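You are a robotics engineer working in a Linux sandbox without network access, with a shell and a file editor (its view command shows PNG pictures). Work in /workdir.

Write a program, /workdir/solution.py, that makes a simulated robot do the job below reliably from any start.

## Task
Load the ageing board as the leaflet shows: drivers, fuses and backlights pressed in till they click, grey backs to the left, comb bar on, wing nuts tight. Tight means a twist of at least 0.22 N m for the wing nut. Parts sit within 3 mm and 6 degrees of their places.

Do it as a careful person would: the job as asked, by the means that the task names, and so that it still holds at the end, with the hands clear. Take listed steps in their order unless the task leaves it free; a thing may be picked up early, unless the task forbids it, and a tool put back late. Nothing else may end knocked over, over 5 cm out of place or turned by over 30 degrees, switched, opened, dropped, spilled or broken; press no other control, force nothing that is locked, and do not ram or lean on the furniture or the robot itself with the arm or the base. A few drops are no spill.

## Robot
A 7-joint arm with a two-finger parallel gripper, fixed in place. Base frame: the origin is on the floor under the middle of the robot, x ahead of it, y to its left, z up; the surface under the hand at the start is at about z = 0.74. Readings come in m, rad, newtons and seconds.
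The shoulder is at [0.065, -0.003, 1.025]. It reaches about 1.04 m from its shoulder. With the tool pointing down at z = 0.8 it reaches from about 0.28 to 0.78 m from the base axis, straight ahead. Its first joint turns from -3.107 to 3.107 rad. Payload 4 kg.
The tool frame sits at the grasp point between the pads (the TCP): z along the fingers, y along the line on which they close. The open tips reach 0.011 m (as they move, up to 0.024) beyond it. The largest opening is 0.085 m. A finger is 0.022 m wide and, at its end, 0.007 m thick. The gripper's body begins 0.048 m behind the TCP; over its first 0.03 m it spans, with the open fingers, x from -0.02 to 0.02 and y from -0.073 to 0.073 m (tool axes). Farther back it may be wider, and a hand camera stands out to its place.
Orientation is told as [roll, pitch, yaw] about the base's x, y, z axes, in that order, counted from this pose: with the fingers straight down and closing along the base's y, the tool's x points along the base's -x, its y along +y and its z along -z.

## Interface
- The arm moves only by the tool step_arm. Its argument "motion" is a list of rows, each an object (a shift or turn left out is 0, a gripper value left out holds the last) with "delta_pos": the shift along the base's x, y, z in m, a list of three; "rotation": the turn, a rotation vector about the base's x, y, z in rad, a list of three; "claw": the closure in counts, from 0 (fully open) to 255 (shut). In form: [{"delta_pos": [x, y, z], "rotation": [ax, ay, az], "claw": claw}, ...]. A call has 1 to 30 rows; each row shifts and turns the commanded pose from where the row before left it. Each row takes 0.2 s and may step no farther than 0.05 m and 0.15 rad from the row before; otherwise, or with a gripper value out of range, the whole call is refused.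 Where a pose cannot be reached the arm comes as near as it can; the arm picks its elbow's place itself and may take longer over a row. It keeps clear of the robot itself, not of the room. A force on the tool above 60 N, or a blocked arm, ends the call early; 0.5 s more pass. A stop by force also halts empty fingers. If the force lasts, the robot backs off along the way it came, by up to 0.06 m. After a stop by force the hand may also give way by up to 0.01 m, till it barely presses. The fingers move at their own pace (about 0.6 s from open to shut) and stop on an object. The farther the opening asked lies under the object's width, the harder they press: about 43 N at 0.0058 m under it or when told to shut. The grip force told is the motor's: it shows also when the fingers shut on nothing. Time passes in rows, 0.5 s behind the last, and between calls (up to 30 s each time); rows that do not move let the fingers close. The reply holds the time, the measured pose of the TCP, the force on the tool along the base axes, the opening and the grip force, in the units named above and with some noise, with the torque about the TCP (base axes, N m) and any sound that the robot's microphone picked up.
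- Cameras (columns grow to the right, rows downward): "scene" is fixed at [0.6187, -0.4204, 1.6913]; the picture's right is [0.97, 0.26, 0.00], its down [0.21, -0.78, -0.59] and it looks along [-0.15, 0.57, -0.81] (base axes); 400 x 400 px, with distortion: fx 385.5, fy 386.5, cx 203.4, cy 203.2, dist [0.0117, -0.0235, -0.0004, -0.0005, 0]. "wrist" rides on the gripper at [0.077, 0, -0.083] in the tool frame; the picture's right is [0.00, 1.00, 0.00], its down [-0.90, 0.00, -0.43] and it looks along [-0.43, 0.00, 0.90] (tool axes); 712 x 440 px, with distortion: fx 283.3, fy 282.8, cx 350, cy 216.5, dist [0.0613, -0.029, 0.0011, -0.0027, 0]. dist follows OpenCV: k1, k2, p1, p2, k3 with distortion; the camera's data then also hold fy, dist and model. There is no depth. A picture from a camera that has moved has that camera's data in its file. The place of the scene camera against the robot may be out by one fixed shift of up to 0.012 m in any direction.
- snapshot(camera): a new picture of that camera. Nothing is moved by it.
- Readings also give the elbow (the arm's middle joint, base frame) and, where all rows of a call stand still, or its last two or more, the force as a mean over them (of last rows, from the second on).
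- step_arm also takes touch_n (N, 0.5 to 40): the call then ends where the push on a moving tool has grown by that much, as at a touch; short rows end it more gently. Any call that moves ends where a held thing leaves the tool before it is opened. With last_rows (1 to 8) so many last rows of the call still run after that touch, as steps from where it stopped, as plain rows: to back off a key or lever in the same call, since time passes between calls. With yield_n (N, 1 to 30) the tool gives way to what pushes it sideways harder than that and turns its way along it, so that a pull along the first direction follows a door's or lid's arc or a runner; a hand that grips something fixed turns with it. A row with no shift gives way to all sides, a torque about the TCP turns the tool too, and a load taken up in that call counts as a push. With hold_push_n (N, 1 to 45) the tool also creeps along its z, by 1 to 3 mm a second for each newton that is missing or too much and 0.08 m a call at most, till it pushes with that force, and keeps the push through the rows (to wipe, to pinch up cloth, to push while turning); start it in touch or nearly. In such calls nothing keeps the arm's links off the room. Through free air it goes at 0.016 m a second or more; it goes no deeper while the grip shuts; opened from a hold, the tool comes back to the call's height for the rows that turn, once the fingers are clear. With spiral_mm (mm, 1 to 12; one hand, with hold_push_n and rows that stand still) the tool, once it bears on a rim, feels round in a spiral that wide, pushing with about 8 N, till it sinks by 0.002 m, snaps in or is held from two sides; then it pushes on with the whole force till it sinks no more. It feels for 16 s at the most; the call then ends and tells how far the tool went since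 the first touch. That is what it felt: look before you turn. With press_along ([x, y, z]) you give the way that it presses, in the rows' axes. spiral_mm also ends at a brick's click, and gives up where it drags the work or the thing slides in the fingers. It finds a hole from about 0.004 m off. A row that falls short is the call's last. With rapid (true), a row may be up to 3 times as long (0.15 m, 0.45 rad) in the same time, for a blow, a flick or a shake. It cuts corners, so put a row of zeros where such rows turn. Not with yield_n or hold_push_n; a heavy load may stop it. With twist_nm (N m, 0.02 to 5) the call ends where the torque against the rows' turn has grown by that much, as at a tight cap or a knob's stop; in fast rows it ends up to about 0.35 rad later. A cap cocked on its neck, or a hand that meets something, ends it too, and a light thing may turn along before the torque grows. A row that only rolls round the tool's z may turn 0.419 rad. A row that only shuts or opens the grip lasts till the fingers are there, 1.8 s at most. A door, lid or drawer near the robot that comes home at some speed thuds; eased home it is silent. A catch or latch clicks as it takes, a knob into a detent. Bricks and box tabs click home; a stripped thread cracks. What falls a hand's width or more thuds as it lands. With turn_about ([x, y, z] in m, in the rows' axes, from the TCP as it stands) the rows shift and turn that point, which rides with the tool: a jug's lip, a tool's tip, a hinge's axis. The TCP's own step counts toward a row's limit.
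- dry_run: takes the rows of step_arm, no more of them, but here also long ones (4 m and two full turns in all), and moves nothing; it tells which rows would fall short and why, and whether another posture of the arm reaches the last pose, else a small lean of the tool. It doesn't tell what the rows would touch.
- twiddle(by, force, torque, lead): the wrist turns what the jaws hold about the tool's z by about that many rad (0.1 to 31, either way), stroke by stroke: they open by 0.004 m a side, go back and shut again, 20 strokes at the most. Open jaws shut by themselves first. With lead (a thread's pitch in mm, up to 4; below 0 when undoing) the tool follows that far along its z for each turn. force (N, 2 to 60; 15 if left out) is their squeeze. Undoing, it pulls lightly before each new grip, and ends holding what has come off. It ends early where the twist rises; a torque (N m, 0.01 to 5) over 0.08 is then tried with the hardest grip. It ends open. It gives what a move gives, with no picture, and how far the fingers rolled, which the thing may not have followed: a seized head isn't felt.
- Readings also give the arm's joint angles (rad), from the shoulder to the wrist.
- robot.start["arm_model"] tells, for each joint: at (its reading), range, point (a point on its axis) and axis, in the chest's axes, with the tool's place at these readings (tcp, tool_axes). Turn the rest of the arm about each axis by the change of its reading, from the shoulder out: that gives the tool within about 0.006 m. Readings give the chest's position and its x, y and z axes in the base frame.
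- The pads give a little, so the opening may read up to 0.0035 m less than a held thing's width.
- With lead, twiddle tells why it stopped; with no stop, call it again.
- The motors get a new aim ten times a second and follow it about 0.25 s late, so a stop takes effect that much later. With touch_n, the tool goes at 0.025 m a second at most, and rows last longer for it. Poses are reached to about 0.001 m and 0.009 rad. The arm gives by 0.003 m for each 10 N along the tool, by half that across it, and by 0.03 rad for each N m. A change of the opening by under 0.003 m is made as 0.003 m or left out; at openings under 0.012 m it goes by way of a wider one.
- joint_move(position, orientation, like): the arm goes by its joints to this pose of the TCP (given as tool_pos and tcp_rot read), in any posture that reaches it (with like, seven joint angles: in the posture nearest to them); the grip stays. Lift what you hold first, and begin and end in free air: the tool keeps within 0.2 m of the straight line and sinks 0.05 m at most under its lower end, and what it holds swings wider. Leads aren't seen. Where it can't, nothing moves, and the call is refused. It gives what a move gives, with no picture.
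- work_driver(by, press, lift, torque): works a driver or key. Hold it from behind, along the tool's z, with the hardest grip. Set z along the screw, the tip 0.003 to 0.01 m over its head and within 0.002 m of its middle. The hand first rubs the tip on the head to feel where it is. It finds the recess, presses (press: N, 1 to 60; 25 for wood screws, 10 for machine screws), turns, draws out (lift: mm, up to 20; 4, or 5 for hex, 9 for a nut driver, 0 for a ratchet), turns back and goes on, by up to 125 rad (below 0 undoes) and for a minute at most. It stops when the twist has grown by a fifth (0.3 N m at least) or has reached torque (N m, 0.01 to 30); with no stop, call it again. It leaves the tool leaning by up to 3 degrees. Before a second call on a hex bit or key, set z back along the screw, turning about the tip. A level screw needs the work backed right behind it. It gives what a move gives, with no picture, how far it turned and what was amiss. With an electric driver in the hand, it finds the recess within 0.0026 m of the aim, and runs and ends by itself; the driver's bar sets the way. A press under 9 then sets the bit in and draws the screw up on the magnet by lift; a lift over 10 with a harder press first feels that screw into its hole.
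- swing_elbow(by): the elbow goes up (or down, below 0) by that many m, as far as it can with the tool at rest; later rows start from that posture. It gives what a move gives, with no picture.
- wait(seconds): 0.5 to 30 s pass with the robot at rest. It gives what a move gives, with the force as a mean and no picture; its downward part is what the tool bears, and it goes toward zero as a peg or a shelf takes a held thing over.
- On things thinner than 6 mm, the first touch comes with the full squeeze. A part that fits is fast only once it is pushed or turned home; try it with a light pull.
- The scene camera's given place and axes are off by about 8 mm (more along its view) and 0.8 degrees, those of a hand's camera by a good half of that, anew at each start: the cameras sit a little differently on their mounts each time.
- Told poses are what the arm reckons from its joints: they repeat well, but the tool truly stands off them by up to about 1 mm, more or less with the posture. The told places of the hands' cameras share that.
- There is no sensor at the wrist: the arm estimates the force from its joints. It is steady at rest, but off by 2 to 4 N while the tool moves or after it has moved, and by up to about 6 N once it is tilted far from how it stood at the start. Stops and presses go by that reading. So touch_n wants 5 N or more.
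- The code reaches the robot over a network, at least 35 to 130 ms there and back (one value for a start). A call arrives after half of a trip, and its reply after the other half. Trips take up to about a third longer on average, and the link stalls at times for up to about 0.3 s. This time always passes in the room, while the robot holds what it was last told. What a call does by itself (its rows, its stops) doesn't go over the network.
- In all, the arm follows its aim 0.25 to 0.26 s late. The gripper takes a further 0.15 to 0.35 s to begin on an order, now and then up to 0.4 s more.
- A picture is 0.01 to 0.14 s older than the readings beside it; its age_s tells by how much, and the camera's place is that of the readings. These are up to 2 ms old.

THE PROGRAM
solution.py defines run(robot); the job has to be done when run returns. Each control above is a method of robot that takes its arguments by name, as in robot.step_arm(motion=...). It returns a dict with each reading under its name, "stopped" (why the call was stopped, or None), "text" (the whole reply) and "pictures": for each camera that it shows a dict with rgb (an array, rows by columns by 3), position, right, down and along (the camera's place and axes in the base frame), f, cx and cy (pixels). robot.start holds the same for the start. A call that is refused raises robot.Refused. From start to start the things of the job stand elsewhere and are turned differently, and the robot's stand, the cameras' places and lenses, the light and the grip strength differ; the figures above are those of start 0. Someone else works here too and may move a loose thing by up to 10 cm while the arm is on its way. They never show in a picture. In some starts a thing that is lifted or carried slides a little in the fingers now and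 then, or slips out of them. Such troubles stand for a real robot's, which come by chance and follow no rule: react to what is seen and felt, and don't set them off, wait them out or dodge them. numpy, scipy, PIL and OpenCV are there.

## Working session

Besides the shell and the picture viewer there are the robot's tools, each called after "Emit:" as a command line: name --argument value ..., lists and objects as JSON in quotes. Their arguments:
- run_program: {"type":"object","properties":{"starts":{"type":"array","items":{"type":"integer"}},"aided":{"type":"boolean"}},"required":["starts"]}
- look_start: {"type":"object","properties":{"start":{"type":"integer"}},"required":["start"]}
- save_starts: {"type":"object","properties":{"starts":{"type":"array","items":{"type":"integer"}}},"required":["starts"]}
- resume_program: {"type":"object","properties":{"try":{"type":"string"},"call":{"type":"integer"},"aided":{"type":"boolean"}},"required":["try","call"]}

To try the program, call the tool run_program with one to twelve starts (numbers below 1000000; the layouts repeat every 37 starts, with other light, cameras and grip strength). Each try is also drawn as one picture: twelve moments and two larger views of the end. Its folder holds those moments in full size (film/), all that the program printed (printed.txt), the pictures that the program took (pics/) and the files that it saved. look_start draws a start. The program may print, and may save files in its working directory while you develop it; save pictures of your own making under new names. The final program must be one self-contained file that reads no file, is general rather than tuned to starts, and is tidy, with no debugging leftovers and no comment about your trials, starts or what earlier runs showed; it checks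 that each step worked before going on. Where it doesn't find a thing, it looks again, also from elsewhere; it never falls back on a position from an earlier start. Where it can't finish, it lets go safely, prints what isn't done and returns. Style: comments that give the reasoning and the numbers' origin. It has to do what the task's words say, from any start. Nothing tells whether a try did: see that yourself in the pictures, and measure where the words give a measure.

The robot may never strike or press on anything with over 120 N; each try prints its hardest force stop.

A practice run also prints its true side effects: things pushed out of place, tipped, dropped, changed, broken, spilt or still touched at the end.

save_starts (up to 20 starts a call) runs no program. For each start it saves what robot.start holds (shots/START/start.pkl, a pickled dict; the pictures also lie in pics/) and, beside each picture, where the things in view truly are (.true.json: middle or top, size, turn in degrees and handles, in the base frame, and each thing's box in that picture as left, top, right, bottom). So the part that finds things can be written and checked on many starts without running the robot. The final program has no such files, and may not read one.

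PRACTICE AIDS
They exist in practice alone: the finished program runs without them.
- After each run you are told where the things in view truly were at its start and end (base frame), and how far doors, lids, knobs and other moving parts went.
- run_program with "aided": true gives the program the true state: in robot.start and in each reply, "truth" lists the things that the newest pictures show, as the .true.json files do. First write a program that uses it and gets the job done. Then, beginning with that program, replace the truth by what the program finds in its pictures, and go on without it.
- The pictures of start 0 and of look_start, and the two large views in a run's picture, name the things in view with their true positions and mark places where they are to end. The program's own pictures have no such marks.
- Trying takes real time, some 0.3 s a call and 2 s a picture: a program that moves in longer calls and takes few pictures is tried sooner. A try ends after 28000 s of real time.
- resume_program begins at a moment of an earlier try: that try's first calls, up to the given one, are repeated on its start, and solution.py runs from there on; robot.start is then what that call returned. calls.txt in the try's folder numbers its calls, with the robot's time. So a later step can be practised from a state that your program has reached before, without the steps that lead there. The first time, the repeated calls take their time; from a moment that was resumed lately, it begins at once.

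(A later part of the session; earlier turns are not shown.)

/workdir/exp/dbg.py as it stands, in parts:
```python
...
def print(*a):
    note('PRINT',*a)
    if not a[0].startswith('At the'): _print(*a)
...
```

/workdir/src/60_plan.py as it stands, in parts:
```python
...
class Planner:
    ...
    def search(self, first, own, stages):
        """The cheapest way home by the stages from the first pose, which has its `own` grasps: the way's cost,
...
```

```bash
cd /workdir; grep -n -A14 "drag ('\[734.4 111.1" runs/058_start27/log.txt | cut -c1-190; grep -h "{'touch_n': 10}" runs/0{36,38,39,40,44,54,58}_*/log.txt | python -c "
import sys,re,numpy as np
F=[];N=[]
for l in sys.stdin:
    f=np.array(re.search(r'F=\[(.*?)\]',l)[1].split(),float)
    (F if \"'touch'\" in l else N).append(np.linalg.norm(f))
print(len(F),np.sort(np.round(F)));print(len(N),np.percentile(N,[50,90,99]))"; cat exp/np.py | head -50
```

```text
1313:  drag ('[734.4 111.1 780.3] [-75.   0. 180.]', array([-19.,  -5.,   0.])) (3.9s)
1314-    #827 10 t=1717 p=[666.7  23.4 815.6] e=[-0.5  0.2 -0.4] er=[0.2 0.1 0. ] F=[ 0.46  0.37 -1.11] Tz=-0.04 w=0.0 
1315-    #828 9 t=1720 p=[734.  111.7 801.1] e=[-0.4  0.6 -0.7] er=[0.1 0.1 0.1] F=[ 0.48 -0.64 -1.58] Tz=-0.13 w=0.0 
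1316-    #829 4 t=1721 p=[734.8 111.3 791.2] e=[ 0.4  0.2 -0.6] er=[0.1 0.1 0.1] F=[ 1.2  -0.25  0.84] Tz=-0.19 w=0.0 
1317-    #830 4{'touch_n': 7} t=1722 p=[734.6 111.5 779.3] e=[0.1 0.4 0.5] er=[0.1 0.1 0.1] F=[-0.3 -1.9  0.1] Tz=-0.11 w=0.0 
1318-    #831 8{'touch_n': 10} t=1724 p=[725.3 108.8 783.1] e=[10.1  2.9  4.3] er=[ 0.2 -0.9  0.3] F=[ 2.8 -0.1 -0.2] Tz=-0.17 w=0.0 ['touch']
1319-    #832 4 t=1726 p=[727.8 109.9 782.7] e=[-0.4  0.3 -0.4] er=[-0.   0.1 -0. ] F=[ 0.37 -0.46 -1.09] Tz=-0.1 w=0.0 
1320-    #833 6 t=1728 p=[727.2 110.  818. ] e=[-0.4  0.5 -0. ] er=[ 0.  -0.  -0.1] F=[ 1.95 -2.14 -1.37] Tz=-0.18 w=0.0 
1321-  examine for white wing nut at [685.  98. 752.]
1322-    #834 10 t=1730 p=[650.  118.7 819.9] e=[ 0.3  0.3 -0.2] er=[ 0.1  0.2 -0.1] F=[ 0.94  0.34 -2.41] Tz=-0.08 w=84.8 
1323-    #835 9 t=1733 p=[593.7 163.1 822.1] e=[-0.6  0.3  0.1] er=[ 0.  -0.1  0.1] F=[-0.69 -0.2  -2.25] Tz=-0.07 w=84.8 
1324-    #836 picture
1325-    #837 7 t=1735 p=[680.7  97.  822. ] e=[-0.2 -0.3  0. ] er=[-0.1 -0.   0.1] F=[-0.21 -0.28 -1.56] Tz=-0.09 w=84.8 
1326-    #838 picture
1327-    #839 7 t=1737 p=[616.4  10.1 822.1] e=[ 0.2 -0.   0.1] er=[-0.1 -0.1  0.1] F=[-1.31 -0.62 -1.78] Tz=-0.01 w=84.8 
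17 [1. 2. 2. 2. 2. 2. 3. 3. 3. 3. 3. 3. 4. 4. 4. 5. 5.]
77 [2.74772633 5.14534837 7.76253982]
exec(open('/workdir/exp/dev.py').read())
import re,collections
def parse_pose(s):
    a,b=re.findall(r'\[(.*?)\]',s)[:2]
    return Pose(np.array(a.split(),float)*MM,Rotation.from_euler('ZYX',np.array(b.split(),float),degrees=True).as_matrix())
def noplans(run):
    n=None; slot=None; out=[]
    for l in open(f'/workdir/runs/{run}/log.txt'):
        m=re.match(r'    #(\d+) picture',l)
        if m: n=int(m[1])
        if l.startswith('== '): slot=l[3:].strip()
        if l.startswith('  plan NONE'):
            P=parse_pose(l)
            if not out or out[-1][2]!=slot or np.linalg.norm(out[-1][3].p-P.p)>5*MM: out.append((run,n,slot,P))
    return out
def scene(run,n,name,P):
    j=state(run,n); b=j.bench
    slot=[s for s in leaflet_steps(b.zone_colours) if s.name==name][0]
    ps=[p for p in b.parts if (p.kind,p.colour,p.fitted)==(slot.kind,slot.colour,False)]
    p=min(ps,key=lambda p:0.01 if p.pose is None else np.linalg.norm(p.pose.p-P.p))
    b.enter(p,P,[view_of(run,e) for e in [e for e in loadlog(run) if e['n']<=n][-3:]])
    return j,p,slot
def topview(j,p,half=0.15,s=1400,extra=None):
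    b=j.bench; c=p.middle; im=np.full((int(2*half*s),)*2+(3,),255,'u1')
    def px(q): return np.rint(np.column_stack([(c[1]-q[:,1]+half)*s,(c[0]-q[:,0]+half)*s])).astype(np.int32)
    def dr(B,col,fill=False):
        for k in np.argsort(B.p[:,2]+B.extent()[:,2]):
            q=B.corners()[k]; h=cv2.convexHull(px(q))
            if fill:
                g=int(np.clip(230-(q[:,2].max()-b.table)*2000,40,230)); cv2.fillConvexPoly(im,h,(g,g,g))
            cv2.polylines(im,[h],True,col,1)
    dr(b.tops()+b.known(p),(0,0,0),True); dr(p.kind.boxes.at(p.pose),(0,0,255))
    for q in px(b.specks): cv2.circle(im,tuple(map(int,q)),1,(255,0,0),-1)
    if extra is not None: dr(extra,(0,160,0))
    return im
def why(P,g,pose):
    tool=pose@g.hand; hand=hand_boxes(g.opening)+hand_boxes(g.width); K=P.mover.arm.kinematics
    hit=[k%14 for k in range(28) if hand[[k]].at(tool).meets(P.obstacles)]
    if hit: return 'hit:'+'+'.join(sorted({('pad','l1','l2','l3')[h%4] if h<8 else ('knuckle','body','wrist','wrist','cam','cam2')[h-8] for h in hit}))
    if K.strain(tool.p,tool.R)>=0.6: return 'strain'
    if K.forearm(tool).meets(P.obstacles): return 'forearm'
    return 'ok' if P.works(g,pose) else 'rise'
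CASES=[c for r in (sys.argv[1:] if __name__=='__main__' and sys.argv[1:] and 'start' in sys.argv[1] else ['025_start%d'%s for s in (0,3,6,7)]) for c in noplans(r)]
if __name__=='__main__':
    ims=[]
    for k,c in enumerate(CASES):
        j,p,slot=scene(*c); b=j.bench; P=Planner(j.mover,p,b.board@slot.pose)
        G=list(grasps_of(p.kind,p.pose,b.under(p.middle)[2],p.kind.grips+p.kind.spare_grips,SHIFTS))
        print(k,c[:3],pp(c[3]),'r=%.2f'%span(p.middle),len(G),collections.Counter(why(P,g,p.pose) for g in G[::3]).most_common(4))
        im=topview(j,p,0.12 if p.kind is not BAR else 0.2,1400 if p.kind is not BAR else 840); cv2.putText(im,str(k),(5,20),0,0.7,(0,0,255),2); ims.append(im)
```

```bash
cd /workdir && ls && wc -l src/*.py
```

```text
__pycache__
dump.py
ev.sh
exp
lg.sh
mk.sh
mv.sh
old
pics
rs.sh
runs
shots
sm.py
solution.py
src
start0
tr.sh
up.py
v
   204 src/10_geom.py
   188 src/20_fit.py
   274 src/30_arm.py
   190 src/40_things.py
   424 src/50_bench.py
   451 src/60_plan.py
   314 src/70_eyes.py
   429 src/80_job.py
  2474 total
```

```bash
cd /workdir && cat src/80_job.py
```

```text
# ---------------------------------------------------------------- the job

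class Job:
    CLEAR = 0.016       # a held part's foot is this far over its socket or stud for the last picture

    def __init__(self, robot):
        self.arm, self.bench = Arm(robot), Bench()
        self.mover = Mover(self.arm, self.bench)
        self.eyes = Eyes(self.mover)
        self.undone = ["the whole job"]
        # The part in the hand, its grasp and its pose in the tool frame; where it and the tool were at first.
        self.part = self.grasp = self.held = self.origin = self.first_tool = None

    # Taking and leaving parts.

    def pick(self, part, grasp, least):
        """Takes the part if a last picture bears out at least the given share of its outline."""
        arm, kind = self.arm, part.kind
        for _ in range(2):
            hover = backed(part.pose @ grasp.settling @ grasp.hand, HOVER)
            # The bar's place along its length shows only at an end, so the camera goes over one.
            aside = hover.shifted(level(hover.x) * 0.075).raised(0.02)
            if kind is BAR and self.mover.possible(aside, hand_boxes(grasp.opening), self.bench.obstacles()):
                hover = aside
            self.mover.go(hover, grasp.opening)
            pose, share = self.eyes.refit(self.eyes.shoot(), part)
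            moved = np.linalg.norm(pose(kind.middle) - part.middle)
            if share < least or moved > 0.015:
                raise Trouble(f"the {kind.name} is not where it was")
            part.pose = pose
            if moved < 3 * MM:
                break
        pose = part.pose @ grasp.settling
        tool = pose @ grasp.hand
        if span(backed(tool, HOVER).p - arm.aim.p) > 0.01:
            self.mover.go(backed(tool, HOVER))
        arm.move(backed(tool, HOVER - 0.01))
        # For a thin part that lies flat every tenth of a mm counts, so the tips go down till they touch.
        gap = hand_boxes(grasp.opening)[FINGERS].at(tool).corners()[..., 2].min() - self.bench.under(part.middle)[2]
        further = gap + 2 * MM if gap < 3 * MM and grasp.depth < 6 * MM else 0
        if arm.lower(tool.p[2] - further, 7 if further else 12, rising(tool)) > further + 2.5 * MM:
            raise Trouble(f"something keeps the fingers off the {kind.name}")
        arm.grip(grasp.width - 8 * MM)      # the full force, but not the travel to wedge a part under a pad
        # Closing centres the part between the pads and squares it to them.
        held = arm.pose.inv() @ pose
        centre = held(grasp.hand([0, 0, tip_reach(grasp.width)]))
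        held = held.turned(turn_onto(held.R @ grasp.axis, EY), centre).shifted(-EY * centre[1])
        self.part, self.grasp, self.held, self.origin, self.first_tool = part, grasp, held, pose, arm.pose
        part.doubt(pose)
        self.check_grip()
        self.mover.rise()
        self.check_grip()

    def check_grip(self):
        if abs(self.arm.width - self.grasp.width) > min(2.5 * MM, self.grasp.width / 2):
            raise Trouble(f"the {self.part.kind.name} is not in the fingers as it should be")

    def load_boxes(self):
        return self.part.kind.boxes.at(self.held).grown(2 * MM)

    def carry(self, pose):
        """Brings the held part to the pose."""
        self.mover.go(pose @ self.held.inv(), load=self.load_boxes())
        self.check_grip()

    def let_go(self, pose):
        """Opens the fingers and lifts them off the part, which is now at the pose."""
        self.arm.ease_off()
        self.arm.grip(self.grasp.opening)
        self.part.pose, self.part = pose, None
        self.mover.rise()

    def sink(self, tool, slack):
        """Lowers the held part till it rests. Where it catches more than `slack` over the tool's pose,
        on a holder's rim, a stud's top or the shoulder under its thread, it feels round for the hole."""
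        above = np.inf
        while True:
            before, above = above, self.arm.lower(tool.p[2] - 7 * MM, 7) - 7 * MM
            self.check_grip()
            if above < slack or above > before - 2 * MM:
                return above < slack
            self.arm.press(10, spiral_mm=3)

    def check_hold(self, pressed=False):
        """Takes a picture, and reads from it how the part now sits in the hand."""
        view, before = self.eyes.shoot(), self.held
        self.held = self.eyes.in_hand(view, self.part.kind, before, self.first_tool, pressed)
        for flip in self.part.kind.flips[1:]:
            if np.linalg.norm(turn_between(self.held.R, before.R @ flip.R)) < 1:
                self.origin = self.origin @ flip
                raise Trouble(f"the {self.part.kind.name} is the other way round")
        return view

    def set_down(self, pose):
        """Puts the held part down at the pose, by feel. A holder's mouth can be 25 mm above that.
        A part that has sunk into a holder is placed by it; any other has to be looked at again."""
        part = self.part
        self.carry(pose.raised(0.04))
        self.check_hold()
        tool = pose @ self.held.inv()
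        self.arm.move(tool.raised(0.032))
        sunk = self.sink(tool, 4 * MM)
        self.let_go(pose)
        part.measured = False
        if not (sunk and any(np.allclose(pose.p, holder.p) for holder in self.bench.empty_holders(part))):
            part.doubt(pose)

    def lay_down(self, pose):
        """Stands the held bar on end in the pose, by feel, and lays it down from there."""
        arm, bar = self.arm, self.part
        self.carry(pose.raised(0.03))
        if not 2 * MM < arm.lower(arm.aim.p[2] - 0.045, 5) < 0.03:
            raise Trouble("the comb bar does not hang in the fingers as it should")
        try:
            arm.move(*laying(arm.aim, self.bench.table))
        finally:        # it has turned in the grip, so it cannot be taken back
            self.let_go(pose)
            bar.doubt(flat_pose(self.bench.under(pose.p - 0.19 * level(pose.z)), bearing(pose.z)))

    def shove(self, part, tool, shift):
        """Pushes a part with the shut finger tips. They feel for the top that it lies on, to stay just over
        it. They go slowly, since a part that is pinched against something shoots away."""
        arm = self.arm
        part.pushes.append((part.middle, unit(shift)))
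        self.mover.lower_tips(tool, 1.5 * MM)
        arm.ease_off()
        part.doubt(part.pose.shifted(shift * [1, 1, 0]))
        if arm.rows(arm.path([arm.aim.shifted(shift)], 2.5 * MM), touch_n=10):
            arm.aim = arm.pose
        arm.move(arm.aim.shifted(-3 * MM * unit(shift)))
        self.mover.rise()

    def put_aside(self, tube):
        """Stands the tube, if there is one, on the table, with room for the hand all round it."""
        for spot in self.bench.free_spots(tube, tube.middle, 0.1) if tube else ():
            if step := Planner(self.mover, tube, flat_pose(spot)).plan(0):
                try:
                    self.pick(tube, step[0], 0.58)
                    self.set_down(step[1])
                except Trouble:
                    self.recover(tube)
                return self.eyes.find(tube)
        return False

    def refuge(self):
        """Where to put the held part after a trouble: back where it came from or, if it has turned too far
        in the grip for that, on a free spot as it is."""
        arm, kind, now = self.arm, self.part.kind, self.arm.pose @ self.held
        spots = self.bench.free_spots(Part(kind, self.part.colour, now), now.p)
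        hand, obstacles = hand_boxes(arm.width), self.bench.obstacles().grown(-4 * MM)
        for pose in [self.origin] + [kind.resting(turn(UP * (bearing(spot) - bearing(now.p))) @ now.R, spot)
                                     for spot in spots]:
            tool = pose @ self.held.inv()
            if (self.mover.possible(tool, hand, obstacles, 1.5)
                    and self.mover.route(arm.aim, tool.raised(0.04), hand, self.load_boxes())):
                return pose
        return self.origin

    def recover(self, part):
        """Frees the hand after a trouble."""
        arm, bench, part = self.arm, self.bench, self.part or part
        arm.ease_off()
        if self.part:
            now = arm.pose @ self.held
            if lifted := np.linalg.norm(now.p - self.origin.p) > 5 * MM:
                arm.grip(0)
            if lifted and arm.width > 1.5 * MM:
                self.grasp = self.grasp._replace(width=arm.width, opening=max(self.grasp.opening, arm.width + 6 * MM))
                return self.set_down(self.refuge())
            part.doubt(part.kind.resting(now.R, bench.under(now(part.kind.middle))) if lifted else self.origin)
            self.part = None
            arm.grip(max(self.grasp.opening, arm.width + 6 * MM))
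        elif part.pose:
            part.doubt(part.pose)
        self.mover.rise()

    # Fitting parts.

    def line_up(self, slot, home, pressed):
        """Holds the part just over its slot, by a picture of both. Returns the tool's pose for the
        part's being home."""
        self.carry(home.raised(slot.depth + self.CLEAR))
        view = self.check_hold(pressed)
        board = self.eyes.board_near(view, slot, slot.kind.boxes.at(self.arm.pose @ self.held))
        tool = board @ self.bench.board.inv() @ home @ self.held.inv()
        self.arm.move(tool.raised(slot.depth + self.CLEAR / 2))
        return tool

    def enter(self, tool, slot):
        """Lowers the part into its socket or onto its stud; if it lands on the rim, it feels round.
        Returns whether it got past the rim."""
        arm, rim = self.arm, tool.p[2] + slot.depth - 0.8 * MM
        arm.lower(max(tool.p[2], rim - 9 * MM), 8)
        self.check_grip()
        if arm.pose.p[2] > rim:
            arm.press(12, spiral_mm=3)
        return arm.pose.p[2] < rim

    def plug(self, tool, slot):
        """Pushes harder step by step till the part clicks. Before the last steps it feels round, in case
        the part stands on the rim after all. Returns whether the part is in its socket, clicked or not."""
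        self.enter(tool, slot)
        for force in (20, 28, 35, None, 25, 35):
            self.check_grip()
            if force:
                self.arm.push(force)
            else:
                self.arm.ease_off()
                self.arm.press(12, spiral_mm=3)
            if self.clicked():
                return True
            off = self.arm.pose.p - tool.p
            if span(off) > 4 * MM or off[2] < -4 * MM:      # beside the socket, or the part turns in the grip
                return False
        return off[2] < slot.depth - 0.8 * MM

    def clicked(self):
        return "snap" in self.arm.sounds or "click" in self.arm.sounds

    def push_home(self, part):
        """Above 36 N a part slides in the grip, so a stiffer one is pushed with the shut finger tips.
        They go on pushing only while they stay on its top."""
        arm, top = self.arm, part.pose @ flat_pose(UP * part.kind.corners[:, 2].max())
        self.mover.touch(top, 8 * MM, part)
        for force in (20, 30, 38, 45, 51):      # a fit takes up to 45 N, and the reading may be 6 N too high
            arm.push(force)
            off = arm.pose.p - top.p - UP * tip_reach(0)
            if self.clicked() or span(off) > 4 * MM or off[2] < -1.5 * MM:
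                break
        arm.ease_off()
        self.mover.rise()

    def slide_on(self, tool, slot):
        """A tube or the bar goes down the studs till it rests."""
        if not self.sink(tool, 12 * MM):     # the part may have slid in the grip by 6 mm, and the bar catch 5 mm up
            return False
        if slot.kind is BAR:
            # One end may still sit on a stud's shoulder, 3 mm high; a wiggle under a light push frees it.
            sizes, rates = np.array([[1.5 * MM, 1.5 * MM, 0, 0, 0, 0.012], [1, 1.5, 0, 0, 0, 2.5]])
            wiggle = [self.arm.aim.nudged(sizes * np.sin(rates * t)) for t in np.linspace(0, 4 * np.pi, 29)[1:]]
            self.arm.press(5, self.arm.path(wiggle))
            self.arm.press(10)
        return True

    def start_thread(self, tool, slot):
        """Gives the nut its first turn as it is held, with a light push, as far as the wrist goes. It may
        be held off its middle, so the hand goes round the nut's axis and not its own."""
        arm = self.arm
        if not self.enter(tool, slot):
            return False
        angles = np.arange(0, -2.6 - arm.joints[6], -0.14)
        arm.press(6, [arm.STILL] + arm.path(arm.aim.turned(UP * angle, arm.aim(self.held.p)) for angle in angles))
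        self.check_grip()
        return True

    def run_down(self, nut, home):
        """Screws the nut down in half turns till it is tight. The pads take its 16 mm hub, with the
        wings between them so that it cannot slip; opened to 48 mm they pass round the wings."""
        arm, hub, wide = self.arm, 16 * MM, 48 * MM
        last = bearing(home.p) - 60 * DEG       # the hand's yaw at the end of each stroke
        height, stroke = nut.pose.p[2] - home.p[2], (bearing(nut.pose.x) - last - 0.1) % np.pi + 0.1
        for count in range(24):     # about 12 are needed
            height -= PITCH * stroke / (2 * np.pi)
            tool = Pose(home.p + UP * (max(height, 0) + 3.5 * MM + tip_reach(hub)), hand_axes(heading(last + stroke)))
            if count:
                arm.roll(np.pi, 0.4)
            else:
                self.mover.go(tool.raised(0.025), wide)
            arm.move(tool, step=0.015)
            arm.grip(0)
            try:
                if abs(arm.width - hub) > 3 * MM:
                    raise Trouble("the wing nut is not on its stud")
                while (left := wrap(stance(arm.aim)[0] - last - 1) + 1) > 0.05:
                    if arm.roll(-left, twist_nm=0.3) and self.tighten():
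                        return
            finally:
                arm.grip(wide)
            stroke = wrap(stance(arm.aim)[0] - last) + np.pi
        raise Trouble("the wing nut does not get tight")

    def tighten(self):
        """Turns on in small steps and reads the twist at rest after each. The readings have no true zero,
        so they count from those of the last dozen strokes, when the nut ran free. They scatter by 0.1 N m,
        so the mean of three has to lie nearly three times that over the 0.22 N m that count as tight."""
        arm, zero = self.arm, np.median(self.arm.twists[-60:])
        for step in range(1, 26):
            arm.rows(arm.roll_rows(-0.04, 0.05) + [arm.STILL] * 2)
            twist = np.mean(arm.twists[-3:]) - zero
            if step >= 3 and twist > 0.5:
                return True
            if step >= 5 and twist < 0.15:      # the stop was only noise
                break
        return False

    def insert(self, slot, home):
        """Gets the held part into its socket or onto its stud, and lets go of it."""
        arm = self.arm
        method = {TUBE: self.slide_on, BAR: self.slide_on, NUT: self.start_thread}.get(slot.kind, self.plug)
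        for tries in range(3):
            tool = self.line_up(slot, home, tries > 0)
            if method(tool, slot):
                now = arm.pose @ self.held
                return self.let_go(Pose([*home.p[:2], now.p[2]], now.R) if slot.kind is NUT else home)
            arm.ease_off()
            slid = arm.pose.p[2] - tool.p[2] - slot.depth
            if slot.kind is CARD and abs(slid) < 7 * MM:        # it stands on the rim, which tells where its foot is
                self.held = arm.pose.inv() @ (arm.pose @ self.held).raised(-slid)
            arm.move(arm.aim.raised(tool.p[2] + slot.depth + self.CLEAR - arm.aim.p[2]), step=0.01)
        raise Trouble(f"the {slot.name} does not go in")

    def is_down(self, part, home):
        """Whether a part in its slot needs no more pushing. A shoulder or a backlight can hold an
        end of the bar up by 3 to 5 mm, which a touch beside each stud shows."""
        if part.kind is not BAR:
            return self.clicked() or not part.kind.clicks
        heights = []
        for x in STUDS:
            heights.append(self.mover.touch(home @ flat_pose(mm(0.8 * x, 0, 14)), 8 * MM, part))
            self.mover.rise()
        return np.abs(heights).max() < 1.6 * MM

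    def secure(self, part, slot, home):
        """Sees to it that a part in its slot is tight or all the way down, and is still there with the hand off it."""
        if part.kind is NUT:
            self.run_down(part, home)
            return self.mover.rise()
        if part.kind.clicks and not self.clicked():
            self.push_home(part)
        if not self.is_down(part, home):
            raise Trouble(f"the {slot.name} is not all the way down")
        if not self.eyes.confirm(part):
            raise Trouble(f"the {slot.name} has not stayed in its place")

    def advance(self, part, slot, chance, stir):
        """Takes the part one step on its way to the slot. Returns whether it is there now."""
        home = self.bench.board @ slot.pose
        off, slack = part.middle - home(part.kind.middle), slot.depth if part.kind is NUT else 3 * MM
        inside = span(off) < 3 * MM and part.pose.tilt < 6 * DEG and off[2] < slack
        if not (inside and self.is_down(part, home)):
            planner = Planner(self.mover, part, home)
            step = planner.plan(chance)
            if step is None and self.put_aside(planner.blocker(lambda other: other.plan(0))):
                return False
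            low = part.middle[2] < self.bench.table + 0.05      # from higher up a push would make it fall
            poor = step is None or low and (stir or step[0].cost > SHAKY and len(part.pushes) < 3)
            if poor and (push := planner.shove()):
                self.shove(part, *push)
                return False
            if step is None and self.put_aside(planner.blocker(Planner.shove)):
                return False
            if step is None:
                raise Trouble(f"the {slot.name} cannot be gripped where it lies")
            grasp, goal = step
            self.arm.sounds = ""
            self.pick(part, grasp, 0.35 if chance else 0.58)       # after a trouble its pose is fresh
            if not np.allclose(goal.p, home.p):
                (self.lay_down if part.kind is BAR and abs(goal.x[2]) > 0.9 else self.set_down)(goal)
                return False
            self.insert(slot, goal)
        self.secure(part, slot, home)
        return True

    def load(self, slot):
        """Brings a part of the right kind and colour to the slot, starting afresh after each trouble.
        Returns whether that worked."""
        spare = [p for p in self.bench.parts if (p.kind, p.colour, p.fitted) == (slot.kind, slot.colour, False)]
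        if not spare:
            raise Trouble(f"there is no part for the {slot.name}")
        part, troubles, upset = min(spare, key=lambda p: (p.given_up, p.pose is None)), 0, False
        self.arm.sounds = ""
        for step in range(1, 31):
            try:
                # A part that gives much trouble, or gets no nearer to its slot, is shifted first.
                stir = upset and troubles == 5 or step % 10 == 0
                if upset:
                    self.recover(part)
                upset = False
                if troubles > 7 or part.pose is None and not self.eyes.find(part):
                    break
                if self.advance(part, slot, 0.5 * troubles, stir):
                    part.fitted = True
                    self.undone.remove(slot.name)
                    return True
            except TROUBLES as trouble:
                print(f"At the {slot.name}: {trouble}.")
                troubles, upset = troubles + 1, True
        if upset:
            self.recover(part)
        part.given_up += 1
        return False

    def work(self):
        self.eyes.survey()
        slots = leaflet_steps(self.bench.zone_colours)
        self.undone = [slot.name for slot in slots]
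        for part in self.bench.parts:
            with contextlib.suppress(*TROUBLES):        # it is looked for again when its turn comes
                self.eyes.find(part)
        for _, waiting in itertools.groupby(slots, key=lambda slot: slot.kind):
            # A part that has fallen in among its like may come free only when they are gone.
            for _ in range(2):
                waiting = [slot for slot in waiting if not self.load(slot)]
            if waiting:
                raise Trouble(f"the {waiting[0].name} could not be fitted")

    def put_back(self):
        """A part that is still held is put down in a safe place; failing that, it is lowered till it touches."""
        with contextlib.suppress(Trouble):
            if self.part:
                self.recover(self.part)
        if self.part:
            self.arm.lower(self.bench.table, 7)
            self.let_go(self.arm.pose @ self.held)

    def withdraw(self):
        self.arm.climb(self.bench.table + 0.25)


def run(robot):
    job = Job(robot)
    for step in (job.work, job.put_back, job.withdraw):
        try:
            step()
        except Exception as trouble:        # whatever it is, the hand still has to let go and get clear
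            print(f"Stopped: {trouble}.")
    print("Not done: " + ", ".join(job.undone) if job.undone else "The board is loaded.")
```

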